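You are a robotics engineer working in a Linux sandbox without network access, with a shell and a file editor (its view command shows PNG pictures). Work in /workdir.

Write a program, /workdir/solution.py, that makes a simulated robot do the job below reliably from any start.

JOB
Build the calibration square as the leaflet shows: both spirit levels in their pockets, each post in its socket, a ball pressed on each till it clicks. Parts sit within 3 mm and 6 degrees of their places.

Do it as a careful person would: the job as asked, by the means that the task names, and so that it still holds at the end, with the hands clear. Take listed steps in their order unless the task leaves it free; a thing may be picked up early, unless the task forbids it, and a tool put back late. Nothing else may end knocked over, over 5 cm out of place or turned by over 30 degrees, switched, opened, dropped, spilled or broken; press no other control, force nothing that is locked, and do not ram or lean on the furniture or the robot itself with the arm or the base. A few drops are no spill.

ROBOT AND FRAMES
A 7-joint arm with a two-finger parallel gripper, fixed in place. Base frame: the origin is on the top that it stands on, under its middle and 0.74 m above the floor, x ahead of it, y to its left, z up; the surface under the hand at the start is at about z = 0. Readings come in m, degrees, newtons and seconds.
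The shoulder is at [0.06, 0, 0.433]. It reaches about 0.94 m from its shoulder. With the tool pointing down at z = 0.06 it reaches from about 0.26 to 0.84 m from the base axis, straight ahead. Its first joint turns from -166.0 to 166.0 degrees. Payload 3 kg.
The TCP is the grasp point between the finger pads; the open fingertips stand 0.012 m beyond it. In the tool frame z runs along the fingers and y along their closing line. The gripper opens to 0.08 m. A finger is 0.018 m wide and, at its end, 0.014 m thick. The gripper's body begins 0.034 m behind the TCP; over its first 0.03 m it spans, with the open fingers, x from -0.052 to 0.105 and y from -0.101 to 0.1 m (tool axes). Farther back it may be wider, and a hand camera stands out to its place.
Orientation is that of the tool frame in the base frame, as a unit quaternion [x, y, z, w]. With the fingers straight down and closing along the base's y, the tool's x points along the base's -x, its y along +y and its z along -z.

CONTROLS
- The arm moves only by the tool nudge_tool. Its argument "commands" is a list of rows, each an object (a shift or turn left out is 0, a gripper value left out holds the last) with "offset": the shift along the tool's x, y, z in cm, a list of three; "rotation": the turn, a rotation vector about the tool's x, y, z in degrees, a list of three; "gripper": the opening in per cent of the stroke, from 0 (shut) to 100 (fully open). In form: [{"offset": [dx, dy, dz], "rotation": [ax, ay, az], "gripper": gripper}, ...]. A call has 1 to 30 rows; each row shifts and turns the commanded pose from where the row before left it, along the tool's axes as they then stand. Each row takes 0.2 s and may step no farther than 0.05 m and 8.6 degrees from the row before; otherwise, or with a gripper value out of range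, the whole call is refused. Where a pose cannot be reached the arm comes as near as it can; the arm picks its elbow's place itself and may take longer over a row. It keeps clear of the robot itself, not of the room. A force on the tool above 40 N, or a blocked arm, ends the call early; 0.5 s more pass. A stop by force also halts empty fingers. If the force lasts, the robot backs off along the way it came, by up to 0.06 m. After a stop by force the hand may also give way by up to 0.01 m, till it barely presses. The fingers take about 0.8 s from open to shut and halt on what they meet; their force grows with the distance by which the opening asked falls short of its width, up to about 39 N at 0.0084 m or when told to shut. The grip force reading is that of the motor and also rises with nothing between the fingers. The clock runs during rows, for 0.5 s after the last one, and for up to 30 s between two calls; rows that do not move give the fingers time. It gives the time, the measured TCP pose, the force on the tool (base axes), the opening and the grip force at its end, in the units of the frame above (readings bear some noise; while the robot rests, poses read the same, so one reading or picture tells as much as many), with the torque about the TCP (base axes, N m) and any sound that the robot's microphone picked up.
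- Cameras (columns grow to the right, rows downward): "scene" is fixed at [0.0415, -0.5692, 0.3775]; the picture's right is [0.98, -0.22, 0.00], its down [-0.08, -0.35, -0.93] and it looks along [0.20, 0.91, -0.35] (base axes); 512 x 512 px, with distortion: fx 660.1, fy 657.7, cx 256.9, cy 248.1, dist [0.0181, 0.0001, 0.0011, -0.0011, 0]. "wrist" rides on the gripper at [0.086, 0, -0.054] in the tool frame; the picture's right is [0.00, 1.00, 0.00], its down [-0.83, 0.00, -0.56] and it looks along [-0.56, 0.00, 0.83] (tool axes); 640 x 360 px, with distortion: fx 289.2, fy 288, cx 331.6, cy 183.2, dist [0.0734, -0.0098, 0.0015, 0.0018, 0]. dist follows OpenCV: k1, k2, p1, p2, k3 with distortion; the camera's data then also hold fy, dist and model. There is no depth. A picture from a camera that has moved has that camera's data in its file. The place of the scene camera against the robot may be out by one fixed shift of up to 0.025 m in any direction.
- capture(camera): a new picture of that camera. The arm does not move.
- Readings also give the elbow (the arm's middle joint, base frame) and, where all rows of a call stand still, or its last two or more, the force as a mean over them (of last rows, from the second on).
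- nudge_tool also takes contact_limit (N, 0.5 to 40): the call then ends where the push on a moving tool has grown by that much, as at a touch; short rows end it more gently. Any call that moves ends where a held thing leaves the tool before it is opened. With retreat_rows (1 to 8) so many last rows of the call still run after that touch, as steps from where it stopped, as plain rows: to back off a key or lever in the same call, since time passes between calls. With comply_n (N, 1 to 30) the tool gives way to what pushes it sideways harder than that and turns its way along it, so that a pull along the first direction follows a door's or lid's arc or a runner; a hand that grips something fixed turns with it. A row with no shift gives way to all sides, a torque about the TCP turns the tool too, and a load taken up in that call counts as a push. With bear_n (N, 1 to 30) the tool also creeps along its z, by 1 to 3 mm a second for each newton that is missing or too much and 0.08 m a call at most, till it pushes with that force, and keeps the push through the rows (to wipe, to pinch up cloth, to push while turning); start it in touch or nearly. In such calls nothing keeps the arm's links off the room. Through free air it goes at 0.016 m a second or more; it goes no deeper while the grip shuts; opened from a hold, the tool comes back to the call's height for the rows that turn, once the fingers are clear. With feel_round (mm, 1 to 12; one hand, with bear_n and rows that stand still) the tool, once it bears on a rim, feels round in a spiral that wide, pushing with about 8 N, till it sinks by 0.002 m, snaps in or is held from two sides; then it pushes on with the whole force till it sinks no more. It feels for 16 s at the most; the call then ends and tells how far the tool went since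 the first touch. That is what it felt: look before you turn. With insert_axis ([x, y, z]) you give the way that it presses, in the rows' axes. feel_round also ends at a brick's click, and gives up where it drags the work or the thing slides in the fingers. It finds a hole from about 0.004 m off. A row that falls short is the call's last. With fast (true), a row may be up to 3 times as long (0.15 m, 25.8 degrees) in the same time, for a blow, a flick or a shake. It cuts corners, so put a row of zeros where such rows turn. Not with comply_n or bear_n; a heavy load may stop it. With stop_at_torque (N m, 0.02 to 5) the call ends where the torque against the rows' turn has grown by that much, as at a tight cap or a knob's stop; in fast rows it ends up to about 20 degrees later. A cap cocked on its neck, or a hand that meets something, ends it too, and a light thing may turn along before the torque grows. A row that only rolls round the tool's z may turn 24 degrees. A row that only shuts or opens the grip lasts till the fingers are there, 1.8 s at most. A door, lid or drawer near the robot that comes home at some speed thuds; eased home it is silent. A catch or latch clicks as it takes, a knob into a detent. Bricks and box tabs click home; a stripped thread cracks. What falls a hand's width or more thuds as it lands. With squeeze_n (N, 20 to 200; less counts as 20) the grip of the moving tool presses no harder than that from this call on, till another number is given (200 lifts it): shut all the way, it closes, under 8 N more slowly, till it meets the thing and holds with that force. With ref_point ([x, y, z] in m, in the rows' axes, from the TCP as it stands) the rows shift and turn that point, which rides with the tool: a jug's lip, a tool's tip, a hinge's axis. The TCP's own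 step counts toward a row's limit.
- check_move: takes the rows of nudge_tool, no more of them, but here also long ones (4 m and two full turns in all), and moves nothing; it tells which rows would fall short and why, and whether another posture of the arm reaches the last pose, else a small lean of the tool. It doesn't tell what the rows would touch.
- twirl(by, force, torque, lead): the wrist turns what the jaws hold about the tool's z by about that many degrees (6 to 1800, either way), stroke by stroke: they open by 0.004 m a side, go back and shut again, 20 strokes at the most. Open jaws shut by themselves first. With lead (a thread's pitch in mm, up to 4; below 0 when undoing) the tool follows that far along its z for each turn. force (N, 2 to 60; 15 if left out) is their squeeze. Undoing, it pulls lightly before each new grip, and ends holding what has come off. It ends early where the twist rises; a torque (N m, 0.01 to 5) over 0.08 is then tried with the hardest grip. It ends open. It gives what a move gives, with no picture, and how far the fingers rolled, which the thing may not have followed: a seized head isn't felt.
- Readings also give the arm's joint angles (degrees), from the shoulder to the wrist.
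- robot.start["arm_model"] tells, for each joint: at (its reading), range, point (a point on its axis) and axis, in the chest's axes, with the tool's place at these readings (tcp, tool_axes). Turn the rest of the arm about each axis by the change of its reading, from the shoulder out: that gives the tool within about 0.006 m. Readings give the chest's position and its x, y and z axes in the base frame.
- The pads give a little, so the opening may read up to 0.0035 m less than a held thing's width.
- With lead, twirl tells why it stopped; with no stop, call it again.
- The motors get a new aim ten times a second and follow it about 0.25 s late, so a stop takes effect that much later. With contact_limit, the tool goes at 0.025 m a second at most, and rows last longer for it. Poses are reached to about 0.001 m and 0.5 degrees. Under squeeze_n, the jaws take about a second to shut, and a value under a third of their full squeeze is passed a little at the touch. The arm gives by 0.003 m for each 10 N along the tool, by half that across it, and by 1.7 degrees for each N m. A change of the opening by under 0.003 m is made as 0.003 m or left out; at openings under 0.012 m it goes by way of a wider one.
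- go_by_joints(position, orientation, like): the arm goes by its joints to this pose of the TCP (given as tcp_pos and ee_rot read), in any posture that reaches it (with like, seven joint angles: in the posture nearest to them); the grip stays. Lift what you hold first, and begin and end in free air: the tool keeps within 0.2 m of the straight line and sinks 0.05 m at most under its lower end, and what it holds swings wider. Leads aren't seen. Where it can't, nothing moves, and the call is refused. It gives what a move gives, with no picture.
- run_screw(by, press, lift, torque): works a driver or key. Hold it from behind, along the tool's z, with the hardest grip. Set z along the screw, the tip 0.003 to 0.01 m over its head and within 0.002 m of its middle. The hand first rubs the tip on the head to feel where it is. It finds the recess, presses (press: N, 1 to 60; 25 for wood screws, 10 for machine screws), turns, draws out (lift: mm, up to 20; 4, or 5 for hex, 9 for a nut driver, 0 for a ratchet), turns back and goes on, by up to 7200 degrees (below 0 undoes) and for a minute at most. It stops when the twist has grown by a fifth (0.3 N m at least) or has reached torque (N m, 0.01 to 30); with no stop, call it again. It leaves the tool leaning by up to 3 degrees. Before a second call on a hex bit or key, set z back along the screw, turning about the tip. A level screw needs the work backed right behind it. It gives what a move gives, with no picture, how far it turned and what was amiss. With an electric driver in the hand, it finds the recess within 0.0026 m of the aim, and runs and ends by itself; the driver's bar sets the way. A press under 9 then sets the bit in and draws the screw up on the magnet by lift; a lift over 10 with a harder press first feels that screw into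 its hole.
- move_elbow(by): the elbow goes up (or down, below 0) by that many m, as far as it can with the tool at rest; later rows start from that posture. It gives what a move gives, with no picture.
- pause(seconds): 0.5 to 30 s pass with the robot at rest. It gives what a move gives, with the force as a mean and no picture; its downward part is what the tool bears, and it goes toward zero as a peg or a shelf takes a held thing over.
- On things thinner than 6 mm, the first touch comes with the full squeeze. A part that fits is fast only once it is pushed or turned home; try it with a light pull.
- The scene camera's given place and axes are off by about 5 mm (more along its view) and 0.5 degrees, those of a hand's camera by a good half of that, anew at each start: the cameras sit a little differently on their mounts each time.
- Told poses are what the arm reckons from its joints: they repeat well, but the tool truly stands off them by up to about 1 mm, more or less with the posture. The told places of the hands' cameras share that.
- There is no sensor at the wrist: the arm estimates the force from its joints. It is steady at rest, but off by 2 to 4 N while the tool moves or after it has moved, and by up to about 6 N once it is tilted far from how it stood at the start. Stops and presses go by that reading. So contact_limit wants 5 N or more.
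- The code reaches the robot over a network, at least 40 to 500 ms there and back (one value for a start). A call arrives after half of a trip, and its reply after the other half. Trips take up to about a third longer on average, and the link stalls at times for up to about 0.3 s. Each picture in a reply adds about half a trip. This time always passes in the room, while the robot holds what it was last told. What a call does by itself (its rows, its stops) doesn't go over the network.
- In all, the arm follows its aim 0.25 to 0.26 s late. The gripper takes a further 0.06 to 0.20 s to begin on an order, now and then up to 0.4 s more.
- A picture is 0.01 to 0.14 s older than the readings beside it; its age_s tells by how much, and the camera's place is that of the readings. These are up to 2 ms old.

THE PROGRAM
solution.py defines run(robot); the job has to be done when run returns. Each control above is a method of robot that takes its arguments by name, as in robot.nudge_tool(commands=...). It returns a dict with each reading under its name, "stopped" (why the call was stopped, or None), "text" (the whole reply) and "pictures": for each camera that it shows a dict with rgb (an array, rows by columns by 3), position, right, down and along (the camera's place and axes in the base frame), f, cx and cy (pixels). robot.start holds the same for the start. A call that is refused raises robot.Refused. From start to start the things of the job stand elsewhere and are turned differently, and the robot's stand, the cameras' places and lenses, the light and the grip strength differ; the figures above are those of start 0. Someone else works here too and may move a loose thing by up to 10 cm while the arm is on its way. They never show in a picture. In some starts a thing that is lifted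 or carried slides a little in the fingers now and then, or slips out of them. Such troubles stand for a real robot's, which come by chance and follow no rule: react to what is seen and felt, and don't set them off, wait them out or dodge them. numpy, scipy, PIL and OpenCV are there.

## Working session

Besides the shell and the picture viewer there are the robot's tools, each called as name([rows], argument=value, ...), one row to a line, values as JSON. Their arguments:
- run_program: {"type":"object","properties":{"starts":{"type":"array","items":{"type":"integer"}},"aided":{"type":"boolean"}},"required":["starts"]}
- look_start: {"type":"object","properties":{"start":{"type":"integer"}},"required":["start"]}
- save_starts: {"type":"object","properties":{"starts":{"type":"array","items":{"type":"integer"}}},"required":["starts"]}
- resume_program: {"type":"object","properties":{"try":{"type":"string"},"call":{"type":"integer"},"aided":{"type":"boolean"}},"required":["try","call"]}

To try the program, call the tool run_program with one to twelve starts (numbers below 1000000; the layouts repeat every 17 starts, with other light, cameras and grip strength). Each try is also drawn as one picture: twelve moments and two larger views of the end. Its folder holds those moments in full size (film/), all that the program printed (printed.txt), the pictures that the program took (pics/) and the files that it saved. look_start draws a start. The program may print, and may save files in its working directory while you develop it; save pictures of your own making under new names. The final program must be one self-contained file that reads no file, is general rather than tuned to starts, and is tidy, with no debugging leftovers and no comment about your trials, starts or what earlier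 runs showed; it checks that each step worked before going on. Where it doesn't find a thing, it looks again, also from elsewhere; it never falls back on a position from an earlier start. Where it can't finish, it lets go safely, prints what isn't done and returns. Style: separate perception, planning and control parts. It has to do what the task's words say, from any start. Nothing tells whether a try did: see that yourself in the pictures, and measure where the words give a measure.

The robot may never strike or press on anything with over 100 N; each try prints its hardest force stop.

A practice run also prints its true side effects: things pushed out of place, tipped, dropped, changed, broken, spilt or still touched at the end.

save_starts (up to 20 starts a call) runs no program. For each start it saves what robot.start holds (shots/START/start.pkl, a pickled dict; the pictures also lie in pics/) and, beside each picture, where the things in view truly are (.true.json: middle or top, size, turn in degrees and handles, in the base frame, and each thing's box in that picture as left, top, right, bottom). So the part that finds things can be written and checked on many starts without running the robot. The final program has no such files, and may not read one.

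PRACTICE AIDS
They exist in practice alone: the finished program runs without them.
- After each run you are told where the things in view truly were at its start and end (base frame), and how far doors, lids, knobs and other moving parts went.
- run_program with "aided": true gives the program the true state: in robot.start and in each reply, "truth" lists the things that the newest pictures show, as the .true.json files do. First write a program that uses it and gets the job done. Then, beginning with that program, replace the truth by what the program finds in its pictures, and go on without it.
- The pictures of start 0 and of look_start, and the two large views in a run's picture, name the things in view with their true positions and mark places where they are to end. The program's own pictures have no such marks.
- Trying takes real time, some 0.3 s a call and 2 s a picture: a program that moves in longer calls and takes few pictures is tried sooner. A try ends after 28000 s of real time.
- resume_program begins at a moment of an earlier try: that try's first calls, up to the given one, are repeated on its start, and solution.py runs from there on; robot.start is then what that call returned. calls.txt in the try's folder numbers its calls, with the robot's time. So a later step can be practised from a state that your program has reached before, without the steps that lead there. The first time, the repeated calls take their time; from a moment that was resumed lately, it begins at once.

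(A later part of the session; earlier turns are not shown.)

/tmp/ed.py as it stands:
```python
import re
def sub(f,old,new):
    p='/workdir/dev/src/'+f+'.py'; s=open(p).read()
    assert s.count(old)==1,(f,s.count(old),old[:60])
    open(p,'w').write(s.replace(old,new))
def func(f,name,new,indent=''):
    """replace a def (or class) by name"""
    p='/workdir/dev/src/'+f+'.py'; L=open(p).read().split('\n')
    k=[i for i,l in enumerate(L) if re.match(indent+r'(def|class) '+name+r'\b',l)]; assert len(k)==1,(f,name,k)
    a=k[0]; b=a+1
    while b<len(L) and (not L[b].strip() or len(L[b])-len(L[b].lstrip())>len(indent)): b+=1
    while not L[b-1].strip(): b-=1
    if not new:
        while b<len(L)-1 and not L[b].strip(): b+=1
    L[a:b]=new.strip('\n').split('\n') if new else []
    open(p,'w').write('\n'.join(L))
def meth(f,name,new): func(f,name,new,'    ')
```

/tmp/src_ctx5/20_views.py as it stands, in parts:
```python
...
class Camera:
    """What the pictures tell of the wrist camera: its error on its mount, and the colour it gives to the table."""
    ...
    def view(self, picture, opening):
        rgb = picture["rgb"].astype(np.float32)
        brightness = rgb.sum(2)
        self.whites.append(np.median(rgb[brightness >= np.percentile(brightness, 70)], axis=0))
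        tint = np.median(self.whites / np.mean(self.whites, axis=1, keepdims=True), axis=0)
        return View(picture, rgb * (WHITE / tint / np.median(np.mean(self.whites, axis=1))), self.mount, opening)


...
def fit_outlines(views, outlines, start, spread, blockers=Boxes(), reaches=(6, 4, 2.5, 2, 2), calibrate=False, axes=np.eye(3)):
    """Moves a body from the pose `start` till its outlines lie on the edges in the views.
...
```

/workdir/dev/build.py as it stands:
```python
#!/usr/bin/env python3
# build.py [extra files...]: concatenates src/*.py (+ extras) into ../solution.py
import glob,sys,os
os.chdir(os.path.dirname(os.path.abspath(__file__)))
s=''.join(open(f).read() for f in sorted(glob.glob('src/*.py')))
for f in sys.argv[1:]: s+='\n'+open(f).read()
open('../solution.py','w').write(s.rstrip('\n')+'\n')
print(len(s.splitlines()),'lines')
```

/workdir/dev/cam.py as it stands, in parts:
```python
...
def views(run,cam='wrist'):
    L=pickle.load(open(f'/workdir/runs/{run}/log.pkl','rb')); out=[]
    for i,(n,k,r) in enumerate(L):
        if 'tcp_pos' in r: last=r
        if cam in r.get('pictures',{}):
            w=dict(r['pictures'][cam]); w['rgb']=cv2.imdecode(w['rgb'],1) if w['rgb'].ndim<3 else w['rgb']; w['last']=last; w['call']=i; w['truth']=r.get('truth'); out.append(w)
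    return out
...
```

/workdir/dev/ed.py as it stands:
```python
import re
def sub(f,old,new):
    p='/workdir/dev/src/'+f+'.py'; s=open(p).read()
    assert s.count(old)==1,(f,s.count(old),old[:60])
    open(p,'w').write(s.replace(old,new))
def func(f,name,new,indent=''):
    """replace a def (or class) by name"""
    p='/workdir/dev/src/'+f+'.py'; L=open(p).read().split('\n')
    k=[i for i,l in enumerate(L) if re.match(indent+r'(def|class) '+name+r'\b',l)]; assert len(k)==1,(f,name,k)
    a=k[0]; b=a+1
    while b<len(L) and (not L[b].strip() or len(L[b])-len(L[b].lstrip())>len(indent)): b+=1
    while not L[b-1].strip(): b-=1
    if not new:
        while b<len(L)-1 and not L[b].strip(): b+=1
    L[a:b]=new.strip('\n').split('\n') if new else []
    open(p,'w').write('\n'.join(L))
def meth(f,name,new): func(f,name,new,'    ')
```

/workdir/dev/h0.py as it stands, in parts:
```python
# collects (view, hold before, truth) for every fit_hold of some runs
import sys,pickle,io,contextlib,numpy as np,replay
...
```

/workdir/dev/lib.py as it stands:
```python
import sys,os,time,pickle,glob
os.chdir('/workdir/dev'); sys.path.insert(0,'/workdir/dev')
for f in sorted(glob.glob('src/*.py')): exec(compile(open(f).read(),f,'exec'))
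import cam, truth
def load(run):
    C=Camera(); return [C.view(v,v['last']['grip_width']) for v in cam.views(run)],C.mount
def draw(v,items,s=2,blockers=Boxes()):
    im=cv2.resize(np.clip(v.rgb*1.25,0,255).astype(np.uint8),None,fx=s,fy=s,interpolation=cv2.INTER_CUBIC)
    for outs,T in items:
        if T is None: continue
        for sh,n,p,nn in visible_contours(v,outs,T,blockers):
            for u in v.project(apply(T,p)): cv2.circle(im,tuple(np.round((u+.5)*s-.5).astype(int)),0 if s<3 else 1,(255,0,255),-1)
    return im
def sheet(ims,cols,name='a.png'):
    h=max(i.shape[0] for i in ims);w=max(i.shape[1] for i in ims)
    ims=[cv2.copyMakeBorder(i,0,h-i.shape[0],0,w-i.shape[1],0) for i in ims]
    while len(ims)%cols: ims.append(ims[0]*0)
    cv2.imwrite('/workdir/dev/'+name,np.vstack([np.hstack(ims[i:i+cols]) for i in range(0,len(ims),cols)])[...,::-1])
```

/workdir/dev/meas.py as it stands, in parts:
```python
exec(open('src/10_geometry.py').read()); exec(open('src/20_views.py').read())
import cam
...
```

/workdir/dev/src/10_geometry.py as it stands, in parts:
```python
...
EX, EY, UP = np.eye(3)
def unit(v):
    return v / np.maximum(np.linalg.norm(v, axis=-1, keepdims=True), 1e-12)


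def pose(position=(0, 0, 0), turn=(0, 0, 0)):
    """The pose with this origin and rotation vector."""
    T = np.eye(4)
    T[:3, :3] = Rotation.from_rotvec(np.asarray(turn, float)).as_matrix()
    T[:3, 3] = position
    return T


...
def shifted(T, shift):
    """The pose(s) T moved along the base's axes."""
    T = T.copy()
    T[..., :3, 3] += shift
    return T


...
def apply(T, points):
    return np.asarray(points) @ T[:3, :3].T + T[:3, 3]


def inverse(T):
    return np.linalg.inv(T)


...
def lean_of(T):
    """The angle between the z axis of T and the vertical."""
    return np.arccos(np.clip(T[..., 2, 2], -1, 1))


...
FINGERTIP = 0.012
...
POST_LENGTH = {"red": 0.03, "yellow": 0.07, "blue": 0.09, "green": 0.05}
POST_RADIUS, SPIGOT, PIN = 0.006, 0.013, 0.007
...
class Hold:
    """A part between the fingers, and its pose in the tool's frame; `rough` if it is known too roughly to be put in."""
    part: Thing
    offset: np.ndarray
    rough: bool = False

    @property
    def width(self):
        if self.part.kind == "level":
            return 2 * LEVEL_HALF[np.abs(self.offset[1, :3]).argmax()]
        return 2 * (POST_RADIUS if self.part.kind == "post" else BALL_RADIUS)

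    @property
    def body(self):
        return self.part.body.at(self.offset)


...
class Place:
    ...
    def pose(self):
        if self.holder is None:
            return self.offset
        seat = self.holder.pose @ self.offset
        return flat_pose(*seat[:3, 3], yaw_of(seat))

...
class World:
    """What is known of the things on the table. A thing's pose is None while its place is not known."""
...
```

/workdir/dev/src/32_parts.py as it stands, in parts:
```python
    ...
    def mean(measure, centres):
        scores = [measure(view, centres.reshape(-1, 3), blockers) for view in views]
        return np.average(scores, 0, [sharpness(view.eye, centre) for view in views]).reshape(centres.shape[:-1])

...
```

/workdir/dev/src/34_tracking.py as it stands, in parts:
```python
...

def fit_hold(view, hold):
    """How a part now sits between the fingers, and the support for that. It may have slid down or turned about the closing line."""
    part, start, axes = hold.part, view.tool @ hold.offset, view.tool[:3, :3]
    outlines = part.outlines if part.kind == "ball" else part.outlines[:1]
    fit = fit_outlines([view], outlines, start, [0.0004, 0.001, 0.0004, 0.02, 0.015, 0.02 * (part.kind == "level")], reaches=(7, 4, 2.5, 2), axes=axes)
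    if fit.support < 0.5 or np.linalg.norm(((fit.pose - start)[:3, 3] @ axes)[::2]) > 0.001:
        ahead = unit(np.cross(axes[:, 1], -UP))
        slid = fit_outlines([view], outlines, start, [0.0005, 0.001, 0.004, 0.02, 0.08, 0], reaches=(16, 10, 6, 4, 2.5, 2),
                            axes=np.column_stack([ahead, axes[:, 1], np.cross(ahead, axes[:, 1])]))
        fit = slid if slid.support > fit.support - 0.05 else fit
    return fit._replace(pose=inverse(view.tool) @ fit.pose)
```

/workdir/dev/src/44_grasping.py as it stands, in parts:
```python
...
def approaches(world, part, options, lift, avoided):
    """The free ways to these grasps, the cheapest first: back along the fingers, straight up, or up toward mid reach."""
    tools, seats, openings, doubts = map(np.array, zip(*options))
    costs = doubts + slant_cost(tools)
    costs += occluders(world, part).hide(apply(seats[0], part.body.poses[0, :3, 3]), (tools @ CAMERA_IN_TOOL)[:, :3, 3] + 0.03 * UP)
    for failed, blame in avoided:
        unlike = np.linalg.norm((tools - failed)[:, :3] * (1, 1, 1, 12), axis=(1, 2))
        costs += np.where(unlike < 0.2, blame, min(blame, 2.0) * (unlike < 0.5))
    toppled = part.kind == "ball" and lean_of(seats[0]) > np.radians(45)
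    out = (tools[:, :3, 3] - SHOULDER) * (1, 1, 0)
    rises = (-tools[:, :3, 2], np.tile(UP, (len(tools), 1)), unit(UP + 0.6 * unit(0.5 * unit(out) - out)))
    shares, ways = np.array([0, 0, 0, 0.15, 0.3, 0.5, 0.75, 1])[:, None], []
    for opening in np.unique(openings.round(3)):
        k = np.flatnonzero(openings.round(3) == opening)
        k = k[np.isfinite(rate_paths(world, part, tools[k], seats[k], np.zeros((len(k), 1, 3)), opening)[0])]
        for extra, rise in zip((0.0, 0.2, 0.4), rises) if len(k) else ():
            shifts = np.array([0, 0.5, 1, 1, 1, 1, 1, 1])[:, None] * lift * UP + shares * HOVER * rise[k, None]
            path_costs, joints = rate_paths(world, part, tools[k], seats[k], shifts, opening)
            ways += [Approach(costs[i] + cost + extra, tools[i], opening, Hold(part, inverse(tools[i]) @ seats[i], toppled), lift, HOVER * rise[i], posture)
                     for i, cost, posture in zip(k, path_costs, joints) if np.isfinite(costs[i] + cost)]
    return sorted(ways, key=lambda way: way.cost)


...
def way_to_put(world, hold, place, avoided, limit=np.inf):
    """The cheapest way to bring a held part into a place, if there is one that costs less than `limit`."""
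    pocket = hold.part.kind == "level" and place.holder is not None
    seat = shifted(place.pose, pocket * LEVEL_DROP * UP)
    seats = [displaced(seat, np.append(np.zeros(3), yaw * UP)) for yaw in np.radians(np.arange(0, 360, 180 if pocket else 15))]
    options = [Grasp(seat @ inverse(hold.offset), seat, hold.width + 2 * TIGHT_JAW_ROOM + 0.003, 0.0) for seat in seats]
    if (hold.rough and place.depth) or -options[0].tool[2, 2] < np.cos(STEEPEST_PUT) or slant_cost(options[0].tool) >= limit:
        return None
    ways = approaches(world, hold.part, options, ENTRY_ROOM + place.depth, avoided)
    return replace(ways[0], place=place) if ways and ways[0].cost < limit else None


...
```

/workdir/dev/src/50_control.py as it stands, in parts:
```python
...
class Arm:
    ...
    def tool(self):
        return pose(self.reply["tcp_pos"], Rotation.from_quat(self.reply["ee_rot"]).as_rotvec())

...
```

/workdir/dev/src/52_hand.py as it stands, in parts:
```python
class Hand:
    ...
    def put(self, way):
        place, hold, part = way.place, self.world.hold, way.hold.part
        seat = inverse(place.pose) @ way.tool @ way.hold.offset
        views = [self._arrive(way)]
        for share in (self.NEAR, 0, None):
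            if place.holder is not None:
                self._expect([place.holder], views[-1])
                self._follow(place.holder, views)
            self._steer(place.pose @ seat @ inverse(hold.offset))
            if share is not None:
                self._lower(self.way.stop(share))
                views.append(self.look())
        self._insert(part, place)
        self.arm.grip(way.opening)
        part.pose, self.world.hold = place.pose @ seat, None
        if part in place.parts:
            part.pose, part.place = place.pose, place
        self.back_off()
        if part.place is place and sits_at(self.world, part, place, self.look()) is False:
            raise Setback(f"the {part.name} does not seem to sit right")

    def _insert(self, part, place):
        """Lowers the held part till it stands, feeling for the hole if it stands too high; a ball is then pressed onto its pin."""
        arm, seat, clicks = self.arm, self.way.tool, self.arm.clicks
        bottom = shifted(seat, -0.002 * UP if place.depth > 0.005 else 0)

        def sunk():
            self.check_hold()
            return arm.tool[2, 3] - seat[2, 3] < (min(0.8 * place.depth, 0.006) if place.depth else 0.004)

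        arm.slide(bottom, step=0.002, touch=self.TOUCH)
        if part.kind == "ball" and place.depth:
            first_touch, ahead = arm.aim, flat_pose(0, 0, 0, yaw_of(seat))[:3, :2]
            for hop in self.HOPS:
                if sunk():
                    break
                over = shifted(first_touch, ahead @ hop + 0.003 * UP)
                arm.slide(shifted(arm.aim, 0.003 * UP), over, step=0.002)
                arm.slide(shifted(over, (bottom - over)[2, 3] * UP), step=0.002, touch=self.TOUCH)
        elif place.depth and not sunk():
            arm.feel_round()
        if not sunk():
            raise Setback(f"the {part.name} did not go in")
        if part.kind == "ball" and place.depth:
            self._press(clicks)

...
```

```bash
cd /workdir/dev; export OMP_NUM_THREADS=1; cat > /tmp/e4.py <<'EOF'
from ed import *
func('34_tracking','fit_hold','''
def fit_hold(view, hold):
    """How a part now sits between the fingers, and the support for that. It may have slid down or turned about the closing line."""
    part, start, axes = hold.part, view.tool @ hold.offset, view.tool[:3, :3]
    outlines = part.outlines if part.kind == "ball" else part.outlines[:1]
    fit = fit_outlines([view], outlines, start, [0.0004, 0.001, 0.0004, 0.02, 0.015, 0.02 * (part.kind == "level")], reaches=(7, 4, 2.5, 2), axes=axes)
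    unsure = fit.support < 0.5 or np.linalg.norm(((fit.pose - start)[:3, 3] @ axes)[::2]) > 0.001
    if unsure or fit.support < 0.92:
        ahead = unit(np.cross(axes[:, 1], -start[:3, 2] if start[:3, 2] @ axes[:, 2] < -0.6 else axes[:, 2]))
        axes = np.column_stack([ahead, axes[:, 1], np.cross(ahead, axes[:, 1])])
        slides = np.arange(0, FINGERTIP + (0.016 if part.kind == "post" else 0), 0.003)
        slid = max((fit_outlines([view], outlines, shifted(start, slide * axes[:, 2]), [0.0005, 0.001, 0.003, 0.02, 0.08, 0], reaches=(10, 6, 4, 2.5, 2), axes=axes)
                    for slide in slides), key=lambda option: option.support)
        fit = slid if slid.support > fit.support + (-0.05 if unsure else 0.06) else fit
    return fit._replace(pose=inverse(view.tool) @ fit.pose)
''')
sub('52_hand','''        arm.slide(bottom, step=0.002, touch=self.TOUCH)
''','''        arm.slide(bottom, step=0.0015, touch=self.TOUCH)
''')
EOF
python /tmp/e4.py; cat > h1.py <<'EOF'
from lib import *
np.set_printoptions(precision=1,suppress=True,linewidth=170)
W=World(); rng=np.random.default_rng(0)
for run in sys.argv[1:]:
    rows=pickle.load(open(f'/tmp/holds_{run}.pkl','rb')); C=Camera(); R={r['call']:r for r in rows}; E=[]; t0=time.time()
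    for p in cam.views(run):
        v=C.view(p,p['last']['grip_width'])
        if p['call'] not in R: continue
        r=R[p['call']]; C.mount[:]=r['mount']; part=[q for q in W.parts if q.name==r['name']][0]
        c=np.array([0,0,(POST_LENGTH[part.colour]+PIN-SPIGOT)/2 if part.kind=='post' else 0])
        tc=[np.array(t['centre']) for t in r['truth'] if r['name'] in t['name'] and np.linalg.norm(np.array(t['centre'])-v.tool[:3,3])<.08]
        if not tc: continue
        tc=min(tc,key=lambda x:np.linalg.norm(x-v.tool[:3,3])); tl=apply(inverse(v.tool),tc)
        f=fit_hold(v,Hold(part,r['offset'])); eo=(apply(r['got'],c)-tl)*1e3; en=(apply(f.pose,c)-tl)*1e3
        s=rng.uniform(.002,.018 if part.kind=='post' else .007)
        g=fit_hold(v,Hold(part,f.pose@pose(s*UP))); eg=(apply(g.pose,c)-apply(f.pose,c))*1e3
        E.append([np.linalg.norm(x) for x in (eo,en,eg)]+[f.support])
        if np.linalg.norm(en-eo)>.7 or np.linalg.norm(en)>2.7 or np.linalg.norm(eg)>1.5:
            if len(E)<45 or np.linalg.norm(en)>2.7: print(' ',p['call'],r['name'],'old %.2f'%r['support'],eo,'new %.2f'%f.support,en,'slid %.0f: %.2f'%(s*1e3,g.support),eg)
    E=np.array(E); print(run,len(E),'mean',E.mean(0),'max',E.max(0),'minsup %.2f'%E[:,3].min(),'%.2fs'%((time.time()-t0)/len(E)/2))
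EOF
(python h1.py 016_start0 016_start1 016_start2 016_start3 018_start6 > /tmp/o1 & python h1.py 018_start7 018_start8 018_start9 018_start10 018_start11 > /tmp/o2; wait); cat /tmp/o1 /tmp/o2 | cut -c1-150 | head -90
```

```text
  242 yellow post old 0.99 [-1.3  0.4  0.4] new 0.99 [-1.3  0.4  0.4] slid 2: 1.00 [ 1.4  0.  -1.1]
  394 ball old 0.93 [ 0.7  0.7 -0.8] new 0.93 [ 0.7  0.7 -0.8] slid 3: 0.95 [ 2.   0.  -1.4]
016_start0 39 mean [1.2 1.2 0.4 0.9] max [2.5 2.5 2.4 1. ] minsup 0.80 0.11s
  59 spirit level old 0.51 [-1.6 -0.   0.8] new 1.00 [ 0.2 -1.1  0.5] slid 4: 1.00 [ 0.8  0.  -0.6]
  180 blue post old 0.94 [-0.7 -1.6  1.9] new 0.95 [-0.7 -1.6  1.9] slid 8: 1.00 [0.4 0.  1.5]
  182 blue post old 0.98 [-1.1 -0.9  1.7] new 0.98 [-1.1 -0.9  1.7] slid 5: 1.00 [0.9 0.  1.3]
  185 blue post old 1.00 [-1.3 -1.2  2.1] new 1.00 [-1.3 -1.2  2.1] slid 3: 1.00 [0.2 0.  0. ]
  187 blue post old 1.00 [-1.3 -1.9  2.2] new 1.00 [-1.3 -1.9  2.2] slid 11: 1.00 [-1.  -0.  -0.8]
  211 green post old 0.96 [-0.4  0.6  1.1] new 0.96 [-0.4  0.6  1.1] slid 17: 0.98 [-1.6  0.   0.6]
016_start1 45 mean [1.3 1.3 0.5 1. ] max [3.2 3.2 1.7 1. ] minsup 0.95 0.08s
  77 spirit level old 0.98 [ 0.8 -1.7 -2.2] new 0.98 [ 0.8 -1.7 -2.2] slid 3: 0.99 [-0.2 -0.   0.2]
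  100 red post old 0.78 [-1.4 -2.8 -0.8] new 0.80 [-1.4 -2.8 -0.8] slid 2: 0.82 [ 2.9 -0.1  0.6]
  102 red post old 0.81 [-1.5 -2.2 -0.4] new 0.81 [-1.5 -2.2 -0.4] slid 16: 0.83 [ 3.1 -0.   0.7]
  105 red post old 0.84 [-0.9 -3.2 -0.3] new 0.84 [-0.9 -3.2 -0.3] slid 18: 0.83 [ 0.7 -0.1 -0.6]
  107 red post old 0.81 [-0.7 -3.   0.1] new 0.81 [-0.7 -3.   0.1] slid 17: 0.83 [-0.4  0.   0.3]
  212 ball old 0.86 [ 0.7 -2.4 -2.1] new 0.86 [ 0.7 -2.4 -2.1] slid 6: 0.89 [ 0. -0.  0.]
  218 ball old 0.85 [ 0.3 -2.2 -2.1] new 0.85 [ 0.3 -2.2 -2.1] slid 2: 0.86 [ 0.1 -0.   0.1]
  220 ball old 0.88 [ 0.2 -2.1 -2.1] new 0.88 [ 0.2 -2.1 -2.1] slid 6: 0.86 [ 0.1 -0.   0. ]
  238 ball old 0.88 [-0.2 -2.3 -1.7] new 0.88 [-0.2 -2.3 -1.7] slid 2: 0.87 [ 0.1 -0.  -0. ]
  241 ball old 0.78 [ 0.3 -2.1 -2.4] new 0.78 [ 0.3 -2.1 -2.4] slid 6: 0.78 [ 0.1  0.  -0.1]
  244 ball old 0.84 [ 2.1 -2.5 -2.8] new 0.84 [ 2.1 -2.5 -2.8] slid 5: 0.89 [-0.3 -0.   0.3]
  246 ball old 0.86 [ 1.9 -2.1 -3.1] new 0.86 [ 1.9 -2.1 -3.1] slid 7: 0.85 [-0.2  0.   0.1]
  271 ball old 0.85 [ 0.8 -2.2 -3.2] new 0.85 [ 0.8 -2.2 -3.2] slid 2: 0.85 [-0.2 -0.   0.2]
  273 ball old 0.68 [ 1.7 -2.  -2.6] new 0.75 [ 1.6 -1.9 -2.4] slid 6: 0.73 [ 0.2  0.  -0.1]
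  275 ball old 0.85 [ 2.3 -2.4 -2.2] new 0.85 [ 2.3 -2.4 -2.2] slid 2: 0.85 [-0.1 -0.   0.1]
  277 ball old 0.75 [ 2.9 -2.1 -2.7] new 0.75 [ 2.9 -2.1 -2.7] slid 4: 0.78 [-0.3 -0.   0.3]
  280 ball old 0.88 [ 2.6 -2.3 -3.2] new 0.88 [ 2.6 -2.3 -3.2] slid 4: 0.88 [-0.3 -0.   0.2]
  282 ball old 0.82 [ 2.8 -1.7 -3.2] new 0.82 [ 2.8 -1.7 -3.2] slid 7: 0.83 [-0. -0.  0.]
  360 ball old 0.78 [-1.3 -1.9 -2.8] new 0.85 [-1.5 -1.9 -2.5] slid 3: 0.82 [-2.8 -0.1  1.7]
016_start2 47 mean [2.7 2.7 0.7 0.9] max [4.7 4.7 5.3 1. ] minsup 0.75 0.11s
  43 spirit level old 1.00 [-0.4 -0.1 -1.9] new 1.00 [-0.4 -0.1 -1.9] slid 5: 0.99 [ 3.8  0.2 -2.4]
  47 spirit level old 0.99 [ 1.9  0.1 -2.5] new 0.99 [ 1.9  0.1 -2.5] slid 6: 1.00 [-2.   0.   1.3]
  50 spirit level old 0.98 [ 2.4 -0.4 -1.7] new 0.98 [ 2.4 -0.4 -1.7] slid 5: 0.95 [ 3.7 -1.  -2.4]
  52 spirit level old 0.96 [ 2.4 -0.4 -2.2] new 0.96 [ 2.4 -0.4 -2.2] slid 3: 0.96 [ 2.7 -0.2 -1.8]
  94 red post old 1.00 [ 0.   1.1 -1.4] new 1.00 [ 0.   1.1 -1.4] slid 8: 1.00 [ 4.2 -0.1 -2.8]
  96 red post old 1.00 [-0.1  0.7 -0.4] new 1.00 [-0.1  0.7 -0.4] slid 11: 1.00 [ 4.2 -0.1 -2.8]
  99 red post old 1.00 [ 0.4  0.5 -1. ] new 1.00 [ 0.4  0.5 -1. ] slid 12: 1.00 [ 2.8 -0.1 -1.8]
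  101 red post old 1.00 [-0.1  0.8 -1. ] new 1.00 [-0.1  0.8 -1. ] slid 16: 1.00 [ 3.4 -0.1 -2.2]
  129 yellow post old 0.85 [-1.7 -0.5 -0.3] new 0.96 [-2.9 -0.4  0.5] slid 4: 1.00 [-1.5  0.1  1. ]
  133 yellow post old 0.99 [-0.4 -0.5  0. ] new 0.99 [-0.4 -0.5  0. ] slid 9: 1.00 [-1.2  0.   0.8]
  136 yellow post old 0.99 [-0.6  0.1  0.5] new 0.99 [-0.6  0.1  0.5] slid 17: 1.00 [-1.4  0.   0.9]
  138 yellow post old 0.99 [-0.9  0.2 -0. ] new 0.99 [-0.9  0.2 -0. ] slid 3: 0.95 [ 2.1 -0.  -1.5]
  162 blue post old 1.00 [-0.2  0.4 -1.1] new 1.00 [-0.3  0.4 -1.1] slid 2: 0.94 [ 0.4 -0.  -1.9]
016_start3 40 mean [1.3 1.4 1.3 1. ] max [3.3 3.2 5.1 1. ] minsup 0.79 0.08s
  35 spirit level old 1.00 [-1.5 -1.1 -2.3] new 1.00 [-1.5 -1.1 -2.3] slid 7: 1.00 [ 0.4 -0.  -0.4]
  59 spirit level old 1.00 [-2.  -0.8 -2.4] new 1.00 [-2.  -0.8 -2.4] slid 6: 1.00 [ 0.2  0.  -0.4]
  65 spirit level old 1.00 [-1.6 -1.  -2.4] new 1.00 [-1.6 -1.  -2.4] slid 7: 1.00 [ 0.3 -0.  -0.3]
  67 spirit level old 1.00 [-0.9 -0.9 -2.5] new 1.00 [-0.9 -0.9 -2.5] slid 7: 1.00 [ 0.2 -0.  -0.2]
  104 red post old 0.90 [ 0.1 -0.5 -3.3] new 0.90 [ 0.1 -0.5 -3.3] slid 16: 0.90 [ 0.2 -0.  -0.2]
  109 red post old 0.88 [-0.2  0.5 -3.1] new 0.88 [-0.2  0.5 -3.1] slid 4: 0.88 [ 0. -0. -0.]
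  111 red post old 0.86 [-0.9  1.2 -2.7] new 0.86 [-0.9  1.3 -2.7] slid 13: 0.86 [ 0.2  0.  -0.2]
  129 yellow post old 1.00 [-3.3 -0.6 -0.3] new 1.00 [-3.3 -0.6 -0.3] slid 13: 1.00 [-0.1 -0.  -0.2]
  133 yellow post old 1.00 [-3.2  0.7 -0.1] new 1.00 [-3.2  0.7 -0.1] slid 5: 1.00 [-0.2  0.   0. ]
  136 yellow post old 1.00 [-3.7  0.4 -0.2] new 1.00 [-3.7  0.4 -0.2] slid 8: 1.00 [-0.1  0.   0.1]
  138 yellow post old 1.00 [-3.1  1.3  0.4] new 1.00 [-3.1  1.3  0.4] slid 17: 1.00 [-0.1  0.  -0. ]
  156 blue post old 1.00 [-0.9  0.9 -2. ] new 1.00 [-0.9  0.9 -2. ] slid 11: 1.00 [-1.4  0.  -0.7]
  178 green post old 1.00 [-1.9  1.1 -2.1] new 1.00 [-1.9  1.1 -2.1] slid 10: 1.00 [-1.   0.1  0.4]
  201 ball old 0.95 [-2.7 -1.3 -2.9] new 0.95 [-2.7 -1.3 -2.9] slid 2: 0.95 [ 0.2 -0.  -0.1]
  205 ball old 0.97 [-0.7 -1.  -2.6] new 0.97 [-0.7 -1.  -2.6] slid 6: 0.97 [ 0.1 -0.   0. ]
  208 ball old 0.96 [ 0.4 -1.2 -2.8] new 0.96 [ 0.4 -1.2 -2.8] slid 7: 0.96 [ 0.1 -0.  -0. ]
  210 ball old 0.92 [-0.5 -1.1 -2.5] new 0.92 [-0.5 -1.1 -2.5] slid 5: 0.92 [ 0.1 -0.  -0. ]
  232 ball old 0.90 [-0.3 -0.5 -3.2] new 0.90 [-0.3 -0.5 -3.2] slid 4: 0.90 [0.1 0.  0. ]
  234 ball old 0.95 [-0.3 -0.9 -2.8] new 0.95 [-0.3 -0.9 -2.8] slid 3: 0.98 [ 0. -0.  0.]
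  237 ball old 0.96 [-0.6 -1.3 -3. ] new 0.96 [-0.6 -1.3 -3. ] slid 5: 0.96 [ 0.1 -0.  -0. ]
  239 ball old 0.96 [-0.6 -0.9 -2.6] new 0.96 [-0.6 -0.9 -2.6] slid 3: 0.96 [ 0.1 -0.  -0. ]
  258 ball old 0.97 [-2.1 -1.2 -2.8] new 0.97 [-2.1 -1.2 -2.8] slid 5: 0.96 [0. 0. 0.]
  260 ball old 0.99 [-0.5 -0.7 -2.6] new 0.99 [-0.5 -0.7 -2.6] slid 5: 0.98 [-0.  -0.   0.1]
  263 ball old 0.95 [-0.3 -1.2 -2.4] new 0.95 [-0.3 -1.2 -2.4] slid 7: 0.98 [ 0. -0.  0.]
  265 ball old 0.90 [-0.7 -1.2 -2.7] new 0.90 [-0.7 -1.2 -2.7] slid 2: 0.92 [0. 0. 0.]
  285 ball old 0.90 [-2.6 -0.8 -2.5] new 0.90 [-2.6 -0.8 -2.5] slid 4: 0.92 [ 0.4 -0.  -0.2]
  295 ball old 0.96 [-1.2 -0.8 -2.7] new 0.96 [-1.2 -0.8 -2.7] slid 4: 0.97 [ 0.4 -0.  -0.2]
018_start6 41 mean [2.9 2.9 0.3 1. ] max [4.1 4.1 1.5 1. ] minsup 0.86 0.09s
  40 spirit level old 0.98 [ 0.7  2.2 -1.6] new 0.97 [ 0.7  2.2 -1.6] slid 3: 0.98 [-0.2 -0.   0.2]
  43 spirit level old 1.00 [ 1.2  1.5 -2.1] new 1.00 [ 1.2  1.5 -2.1] slid 2: 1.00 [ 0.1 -0.  -0. ]
  45 spirit level old 1.00 [ 1.9  2.1 -1.9] new 1.00 [ 1.9  2.1 -1.9] slid 2: 1.00 [ 0.1  0.  -0.1]
  64 spirit level old 0.97 [-1.4  1.7 -1.6] new 0.97 [-1.4  1.7 -1.6] slid 7: 0.99 [ 0.1  0.  -0.1]
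  110 yellow post old 0.99 [-2.4  1.8  2.7] new 0.99 [-2.4  1.8  2.7] slid 16: 0.99 [ 0.2  0.  -0.1]
  113 yellow post old 0.98 [-1.3 -0.4  2.4] new 0.98 [-1.3 -0.4  2.4] slid 3: 0.98 [-0.2 -0.   0.1]
  116 yellow post old 0.98 [-2.3 -0.4  2.4] new 0.98 [-2.3 -0.4  2.4] slid 14: 0.98 [-0. -0.  0.]
  118 yellow post old 0.98 [-2.  -0.   2.2] new 0.98 [-2.  -0.   2.2] slid 5: 0.98 [-0.1 -0.   0.1]
  136 blue post old 1.00 [-2.1  1.4 -0.1] new 1.00 [-2.1  1.4 -0.1] slid 11: 1.00 [-1.4 -0.  -1.1]
  181 ball old 0.78 [ 0.8  2.1 -2. ] new 0.91 [ 0.8  2.1 -2. ] slid 5: 0.91 [ 0.1  0.  -0.1]
  183 ball old 0.88 [ 0.6  1.5 -2.2] new 0.88 [ 0.6  1.5 -2.2] slid 4: 0.91 [ 0.1 -0.  -0. ]
  188 ball old 0.72 [ 1.1  1.7 -2. ] new 0.72 [ 1.1  1.7 -2. ] slid 7: 0.77 [ 0.2  0.  -0.1]
  208 ball old 0.78 [ 0.9  1.7 -2.3] new 0.86 [ 0.9  1.7 -2.3] slid 5: 0.86 [-0.1 -0.   0. ]
  211 ball old 0.91 [ 0.8  1.5 -2.6] new 0.91 [ 0.8  1.5 -2.6] slid 5: 0.91 [-0.1  0.   0.1]
  213 ball old 0.94 [ 0.9  2.4 -2.3] new 0.94 [ 0.9  2.4 -2.3] slid 4: 0.95 [-0.1  0.   0.1]
  237 ball old 0.95 [-1.2  2.2 -1.5] new 0.95 [-1.2  2.2 -1.5] slid 5: 0.94 [0.  0.  0.1]
  262 ball old 0.99 [-1.   2.2 -1.4] new 0.99 [-1.   2.2 -1.4] slid 6: 0.99 [ 0.1  0.  -0. ]
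  265 ball old 0.99 [-1.1  1.7 -1.9] new 0.99 [-1.1  1.7 -1.9] slid 7: 1.00 [0. 0. 0.]
```

```bash
grep -h "mean" /tmp/o1 /tmp/o2; grep -B200 "018_start9" /tmp/o2 | grep -A200 "018_start8" | grep "yellow" | head -8 | cut -c1-150
```

```text
016_start0 39 mean [1.2 1.2 0.4 0.9] max [2.5 2.5 2.4 1. ] minsup 0.80 0.11s
016_start1 45 mean [1.3 1.3 0.5 1. ] max [3.2 3.2 1.7 1. ] minsup 0.95 0.08s
016_start2 47 mean [2.7 2.7 0.7 0.9] max [4.7 4.7 5.3 1. ] minsup 0.75 0.11s
016_start3 40 mean [1.3 1.4 1.3 1. ] max [3.3 3.2 5.1 1. ] minsup 0.79 0.08s
018_start6 41 mean [2.9 2.9 0.3 1. ] max [4.1 4.1 1.5 1. ] minsup 0.86 0.09s
018_start7 40 mean [2.5 2.5 0.3 0.9] max [4.1 4.1 1.8 1. ] minsup 0.72 0.10s
018_start8 44 mean [1.6 1.6 0.5 0.9] max [2.7 2.7 3.9 1. ] minsup 0.80 0.10s
018_start9 111 mean [9.4 4.1 1.  1. ] max [18.2 11.7 17.6  1. ] minsup 0.69 0.16s
018_start10 40 mean [1.6 1.6 0.3 1. ] max [2.9 2.9 1.6 1. ] minsup 0.82 0.08s
018_start11 40 mean [1.2 1.2 0.4 0.9] max [2.1 2.1 2.  1. ] minsup 0.61 0.10s
  110 yellow post old 0.79 [ -3.    1.1 -17.9] new 0.96 [-0.8  1.2 -1.2] slid 4: 0.96 [-0.3 -0.   0.3]
  114 yellow post old 0.79 [ -2.8  -0.6 -16.8] new 0.96 [-0.3 -0.6 -0.2] slid 18: 0.96 [-0.1 -0.   0.1]
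  117 yellow post old 0.81 [ -3.1  -0.5 -17.2] new 0.96 [-0.3 -0.4 -0.8] slid 16: 0.96 [-0.2 -0.   0.2]
  119 yellow post old 0.80 [ -3.3  -1.2 -17.4] new 0.94 [-0.6 -1.2 -0.5] slid 15: 0.94 [-0.1 -0.   0.1]
  126 yellow post old 0.81 [ -3.1   0.2 -14.2] new 0.95 [-0.2 -0.1 -1.3] slid 10: 0.95 [-0.3 -0.   0.3]
  128 yellow post old 0.81 [ -3.5   0.4 -13.9] new 0.96 [-0.4  0.1 -1.2] slid 6: 0.96 [-0.3 -0.   0.3]
  131 yellow post old 0.81 [ -3.   -0.3 -14.1] new 0.96 [-0.1 -0.6 -1.2] slid 15: 0.96 [-0.4 -0.   0.4]
  133 yellow post old 0.80 [ -3.6   0.7 -14.7] new 0.95 [-0.2  0.7 -1.4] slid 17: 0.95 [-0.4 -0.   0.4]
```

```bash
cd /workdir/dev; cat > /tmp/e5.py <<'EOF'
from ed import *
sub('10_geometry','''    """A part between the fingers, and its pose in the tool's frame; `rough` if it is known too roughly to be put in."""
    part: Thing
    offset: np.ndarray
    rough: bool = False
''','''    """A part between the fingers, its pose in the tool's frame, and how often it may be tried in its place before it is gripped anew."""
    part: Thing
    offset: np.ndarray
    chances: int = 2
''')
sub('44_grasping','''    toppled = part.kind == "ball" and lean_of(seats[0]) > np.radians(45)
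''','''    chances = 0 if part.kind == "ball" and lean_of(seats[0]) > np.radians(45) else Hold.chances
''')
sub('44_grasping','seats[i], toppled)','seats[i], chances)')
sub('44_grasping','(hold.rough and place.depth)','(place.parts and hold.chances <= 0)')
sub('52_hand','''        self._insert(part, place)
''','''        hold.chances -= 1
        self._insert(part, place)
''')
EOF
python /tmp/e5.py; python build.py logwrap.py
```

```text
2105 lines
```

run_program(starts=[12,13,14,15,16,9], aided=true)

```text
start 12: the program ran to its end; ended at 499 s after 283 calls; force stops 0; side effects: none; picture: runs/019_start12/film.png
truly, at the start (base frame, m): calibration frame middle [0.388, 0.15, 0.016], turned -20.0 degrees; spirit level middle [0.391, 0.354, 0.008], turned 22.0 degrees; spirit level middle [0.452, 0.309, 0.008], turned -11.0 degrees; red post middle [0.196, 0.382, 0.032], turned 3.0 degrees; yellow post middle [0.096, 0.376, 0.052], turned 3.0 degrees; green post middle [0.246, 0.385, 0.042], turned 3.0 degrees; blue post middle [0.146, 0.379, 0.062], turned 3.0 degrees; marker ball middle [0.728, 0.39, 0.01], turned -168.0 degrees; marker ball middle [0.635, 0.128, 0.01], turned 148.0 degrees; marker ball middle [0.519, 0.335, 0.01], turned 94.0 degrees; marker ball middle [0.661, 0.362, 0.01], turned 77.0 degrees; post board middle [0.171, 0.381, 0.01], turned 3.0 degrees; leaflet middle [0.339, 0.556, 0.133], turned -6.0 degrees
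truly, at the end (base frame, m): calibration frame middle [0.388, 0.15, 0.016], turned -20.0 degrees; spirit level middle [0.285, 0.188, 0.026], turned -110.0 degrees; spirit level middle [0.41, 0.07, 0.026], turned 160.0 degrees; red post middle [0.261, 0.124, 0.044], turned -1.0 degrees; yellow post middle [0.351, 0.092, 0.064], turned -150.0 degrees; green post middle [0.468, 0.049, 0.054], turned -106.0 degrees; blue post middle [0.308, 0.251, 0.074], turned -31.0 degrees; marker ball middle [0.308, 0.251, 0.132], turned 52.0 degrees; marker ball middle [0.261, 0.124, 0.072], turned 157.0 degrees; marker ball middle [0.351, 0.092, 0.112], turned 44.0 degrees; marker ball middle [0.468, 0.049, 0.092], turned 72.0 degrees
real 574 s cpu 50 s calls 284

start 13: the program ran to its end; ended at 605 s after 344 calls; force stops 0; side effects: none; picture: runs/019_start13/film.png
truly, at the start (base frame, m): calibration frame middle [0.104, 0.514, 0.016], turned 25.0 degrees; spirit level middle [0.375, 0.501, 0.008], turned 127.0 degrees; spirit level middle [0.352, 0.163, 0.008], turned -52.0 degrees; red post middle [0.224, 0.739, 0.032], turned -51.0 degrees; yellow post middle [0.16, 0.816, 0.052], turned -51.0 degrees; green post middle [0.255, 0.701, 0.042], turned -51.0 degrees; blue post middle [0.192, 0.778, 0.062], turned -51.0 degrees; marker ball middle [0.346, 0.195, 0.01], turned 114.0 degrees; marker ball middle [0.203, 0.244, 0.01], turned -40.0 degrees; marker ball middle [0.211, 0.102, 0.01], turned -180.0 degrees; marker ball middle [0.398, 0.173, 0.01], turned 152.0 degrees
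truly, at the end (base frame, m): calibration frame middle [0.104, 0.514, 0.016], turned 25.0 degrees; spirit level middle [0.176, 0.473, 0.026], turned 26.0 degrees; spirit level middle [0.004, 0.468, 0.026], turned 114.0 degrees; red post middle [0.033, 0.406, 0.044], turned -10.0 degrees; yellow post middle [0.119, 0.446, 0.064], turned 122.0 degrees; green post middle [0.233, 0.499, 0.054], turned 137.0 degrees; blue post middle [-0.024, 0.528, 0.074], turned 153.0 degrees; marker ball middle [0.233, 0.499, 0.092], turned -55.0 degrees; marker ball middle [0.119, 0.446, 0.112], turned -75.0 degrees; marker ball middle [-0.024, 0.528, 0.132], turned 101.0 degrees; marker ball middle [0.033, 0.406, 0.072], turned -167.0 degrees; leaflet middle [0.558, 0.507, 0.133], turned -91.0 degrees; post board middle [0.206, 0.76, 0.01], turned -50.0 degrees; ball board middle [0.3, 0.24, 0.009], turned -90.0 degrees
Looking round: the robot refused: it found no way there; nothing moved.
real 696 s cpu 55 s calls 345

start 14: the program ran to its end; ended at 670 s after 376 calls; force stops 0; side effects: none; picture: runs/019_start14/film.png
truly, at the start (base frame, m): calibration frame middle [0.396, 0.281, 0.016], turned 8.0 degrees; spirit level middle [0.737, 0.454, 0.008], turned 139.0 degrees; spirit level middle [0.588, 0.452, 0.008], turned -136.0 degrees; red post middle [0.136, 0.327, 0.032], turned -11.0 degrees; yellow post middle [0.038, 0.346, 0.052], turned -11.0 degrees; green post middle [0.186, 0.318, 0.042], turned -11.0 degrees; blue post middle [0.087, 0.337, 0.062], turned -11.0 degrees; marker ball middle [0.683, 0.345, 0.01], turned 74.0 degrees; marker ball middle [0.617, 0.443, 0.01], turned 159.0 degrees; marker ball middle [0.738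, 0.224, 0.01], turned 117.0 degrees; marker ball middle [0.679, 0.134, 0.01], turned -115.0 degrees; leaflet middle [0.305, 0.525, 0.133], turned -3.0 degrees; post board middle [0.112, 0.332, 0.01], turned -11.0 degrees
truly, at the end (base frame, m): calibration frame middle [0.396, 0.281, 0.016], turned 8.0 degrees; spirit level middle [0.287, 0.267, 0.026], turned -82.0 degrees; spirit level middle [0.453, 0.22, 0.026], turned 8.0 degrees; red post middle [0.296, 0.2, 0.044], turned -4.0 degrees; yellow post middle [0.39, 0.212, 0.064], turned 14.0 degrees; green post middle [0.514, 0.228, 0.054], turned 11.0 degrees; blue post middle [0.278, 0.333, 0.074], turned 133.0 degrees; marker ball middle [0.39, 0.212, 0.112], turned -7.0 degrees; marker ball middle [0.278, 0.333, 0.132], turned -44.0 degrees; marker ball middle [0.296, 0.2, 0.072], turned 109.0 degrees; marker ball middle [0.514, 0.228, 0.092], turned -93.0 degrees; post board middle [0.112, 0.332, 0.01], turned -11.0 degrees; leaflet middle [0.305, 0.525, 0.133], turned -3.0 degrees; ball board middle [0.66, 0.3, 0.009], turned 0.0 degrees
real 726 s cpu 58 s calls 377

start 15: the program ran to its end; ended at 973 s after 514 calls; force stops 0; side effects: none; picture: runs/019_start15/film.png
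truly, at the start (base frame, m): calibration frame middle [0.199, -0.317, 0.016], turned -74.0 degrees; spirit level middle [0.105, -0.763, 0.008], turned -136.0 degrees; spirit level middle [0.063, -0.583, 0.008], turned 38.0 degrees; red post middle [0.302, -0.072, 0.032], turned -59.0 degrees; yellow post middle [0.251, 0.014, 0.052], turned -59.0 degrees; green post middle [0.328, -0.114, 0.042], turned -59.0 degrees; blue post middle [0.276, -0.029, 0.062], turned -59.0 degrees; marker ball middle [0.227, -0.521, 0.01], turned -130.0 degrees; marker ball middle [0.276, -0.778, 0.01], turned 34.0 degrees; marker ball middle [0.36, -0.484, 0.01], turned -83.0 degrees; marker ball middle [0.216, -0.647, 0.01], turned 83.0 degrees; ball board middle [0.3, -0.61, 0.009], turned -90.0 degrees; leaflet middle [0.52, -0.285, 0.133], turned -100.0 degrees
truly, at the end (base frame, m): calibration frame middle [0.199, -0.317, 0.016], turned -74.0 degrees; spirit level middle [0.169, -0.211, 0.026], turned -165.0 degrees; spirit level middle [0.147, -0.382, 0.026], turned -74.0 degrees; red post middle [0.104, -0.23, 0.044], turned -117.0 degrees; yellow post middle [0.13, -0.321, 0.064], turned 161.0 degrees; green post middle [0.164, -0.442, 0.054], turned -113.0 degrees; blue post middle [0.234, -0.193, 0.074], turned -90.0 degrees; marker ball middle [0.127, -0.249, 0.027], turned 0.0 degrees; marker ball middle [0.13, -0.321, 0.112], turned -146.0 degrees; marker ball middle [0.164, -0.442, 0.092], turned -20.0 degrees; marker ball middle [0.104, -0.23, 0.072], turned 84.0 degrees
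At the level in the long arm: the spirit level does not seem to sit right.
At the ball on the red post: the hand met something on its way down.
Backing off: the ball slipped out of the fingers.
At the ball on the blue post: no part for it is in reach.
At the ball on the blue post: no part for it is in reach.
At the ball on the blue post: no part for it is in reach.
Not done: the ball on the blue post.
real 1025 s cpu 192 s calls 515

start 16: the program ran to its end; ended at 747 s after 483 calls; force stops 0; side effects: none; picture: runs/019_start16/film.png
truly, at the start (base frame, m): calibration frame middle [0.439, 0.048, 0.016], turned -111.0 degrees; spirit level middle [0.638, -0.003, 0.008], turned 26.0 degrees; spirit level middle [0.826, 0.009, 0.008], turned -49.0 degrees; red post middle [0.269, 0.315, 0.032], turned -2.0 degrees; yellow post middle [0.169, 0.318, 0.052], turned -2.0 degrees; green post middle [0.319, 0.313, 0.042], turned -2.0 degrees; blue post middle [0.219, 0.317, 0.062], turned -2.0 degrees; marker ball middle [0.749, 0.213, 0.022], turned -14.0 degrees; marker ball middle [0.835, 0.316, 0.01], turned 72.0 degrees; marker ball middle [0.427, 0.327, 0.01], turned -177.0 degrees; marker ball middle [0.651, 0.333, 0.01], turned 67.0 degrees; leaflet middle [0.445, 0.492, 0.133], turned 7.0 degrees; post board middle [0.244, 0.316, 0.01], turned -2.0 degrees; ball board middle [0.705, 0.209, 0.009], turned -7.0 degrees
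truly, at the end (base frame, m): calibration frame middle [0.439, 0.048, 0.016], turned -111.0 degrees; spirit level middle [0.359, 0.028, 0.026], turned 69.0 degrees; spirit level middle [0.479, 0.151, 0.026], turned 159.0 degrees; red post middle [0.415, 0.175, 0.044], turned 54.0 degrees; yellow post middle [0.382, 0.086, 0.064], turned -8.0 degrees; green post middle [0.337, -0.03, 0.054], turned 102.0 degrees; blue post middle [0.541, 0.127, 0.074], turned 98.0 degrees; marker ball middle [0.382, 0.086, 0.112], turned -110.0 degrees; marker ball middle [0.541, 0.127, 0.132], turned -129.0 degrees; marker ball middle [0.337, -0.03, 0.092], turned -139.0 degrees; marker ball middle [0.415, 0.175, 0.072], turned 16.0 degrees; post board middle [0.244, 0.316, 0.01], turned -2.0 degrees; leaflet middle [0.445, 0.492, 0.133], turned 7.0 degrees; ball board middle [0.705, 0.209, 0.009], turned -7.0 degrees
At the level in the short arm: the spirit level is no longer where it was.
At the level in the short arm: the spirit level slipped out of the fingers.
At the green post: the green post slipped out of the fingers.
At the green post: the arm stopped on its way: the held thing left the tool; the commanded pose is now the measured one.
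Backing off: the green post slipped out of the fingers.
At the green post: the green post slipped out of the fingers.
At the green post: the hand met something on its way down.
Backing off: the green post slipped out of the fingers.
At the green post: the green post did not go in.
At the ball on the red post: the red post is no longer where it was.
real 827 s cpu 89 s calls 484

start 9: the program ran to its end; ended at 527 s after 287 calls; force stops 0; side effects: none; picture: runs/019_start9/film.png
truly, at the start (base frame, m): calibration frame middle [0.479, 0.268, 0.016], turned 115.0 degrees; spirit level middle [0.432, -0.149, 0.008], turned 67.0 degrees; spirit level middle [0.371, 0.112, 0.008], turned 48.0 degrees; red post middle [0.642, 0.417, 0.032], turned -167.0 degrees; yellow post middle [0.739, 0.439, 0.052], turned -167.0 degrees; green post middle [0.593, 0.405, 0.042], turned -167.0 degrees; blue post middle [0.691, 0.428, 0.062], turned -167.0 degrees; marker ball middle [0.255, -0.084, 0.01], turned 5.0 degrees; marker ball middle [0.582, 0.063, 0.01], turned 117.0 degrees; marker ball middle [0.276, -0.035, 0.01], turned -66.0 degrees; marker ball middle [0.395, 0.025, 0.01], turned 147.0 degrees
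truly, at the end (base frame, m): calibration frame middle [0.479, 0.268, 0.016], turned 115.0 degrees; spirit level middle [0.525, 0.168, 0.026], turned 25.0 degrees; spirit level middle [0.52, 0.34, 0.026], turned -65.0 degrees; red post middle [0.587, 0.197, 0.044], turned -9.0 degrees; yellow post middle [0.546, 0.283, 0.064], turned 24.0 degrees; green post middle [0.493, 0.396, 0.054], turned 160.0 degrees; blue post middle [0.464, 0.14, 0.074], turned 7.0 degrees; marker ball middle [0.464, 0.14, 0.132], turned 77.0 degrees; marker ball middle [0.546, 0.283, 0.112], turned 21.0 degrees; marker ball middle [0.493, 0.396, 0.092], turned 64.0 degrees; marker ball middle [0.587, 0.197, 0.072], turned 128.0 degrees; leaflet middle [0.716, 0.012, 0.133], turned -135.0 degrees; post board middle [0.666, 0.422, 0.01], turned -167.0 degrees
real 585 s cpu 50 s calls 288
```

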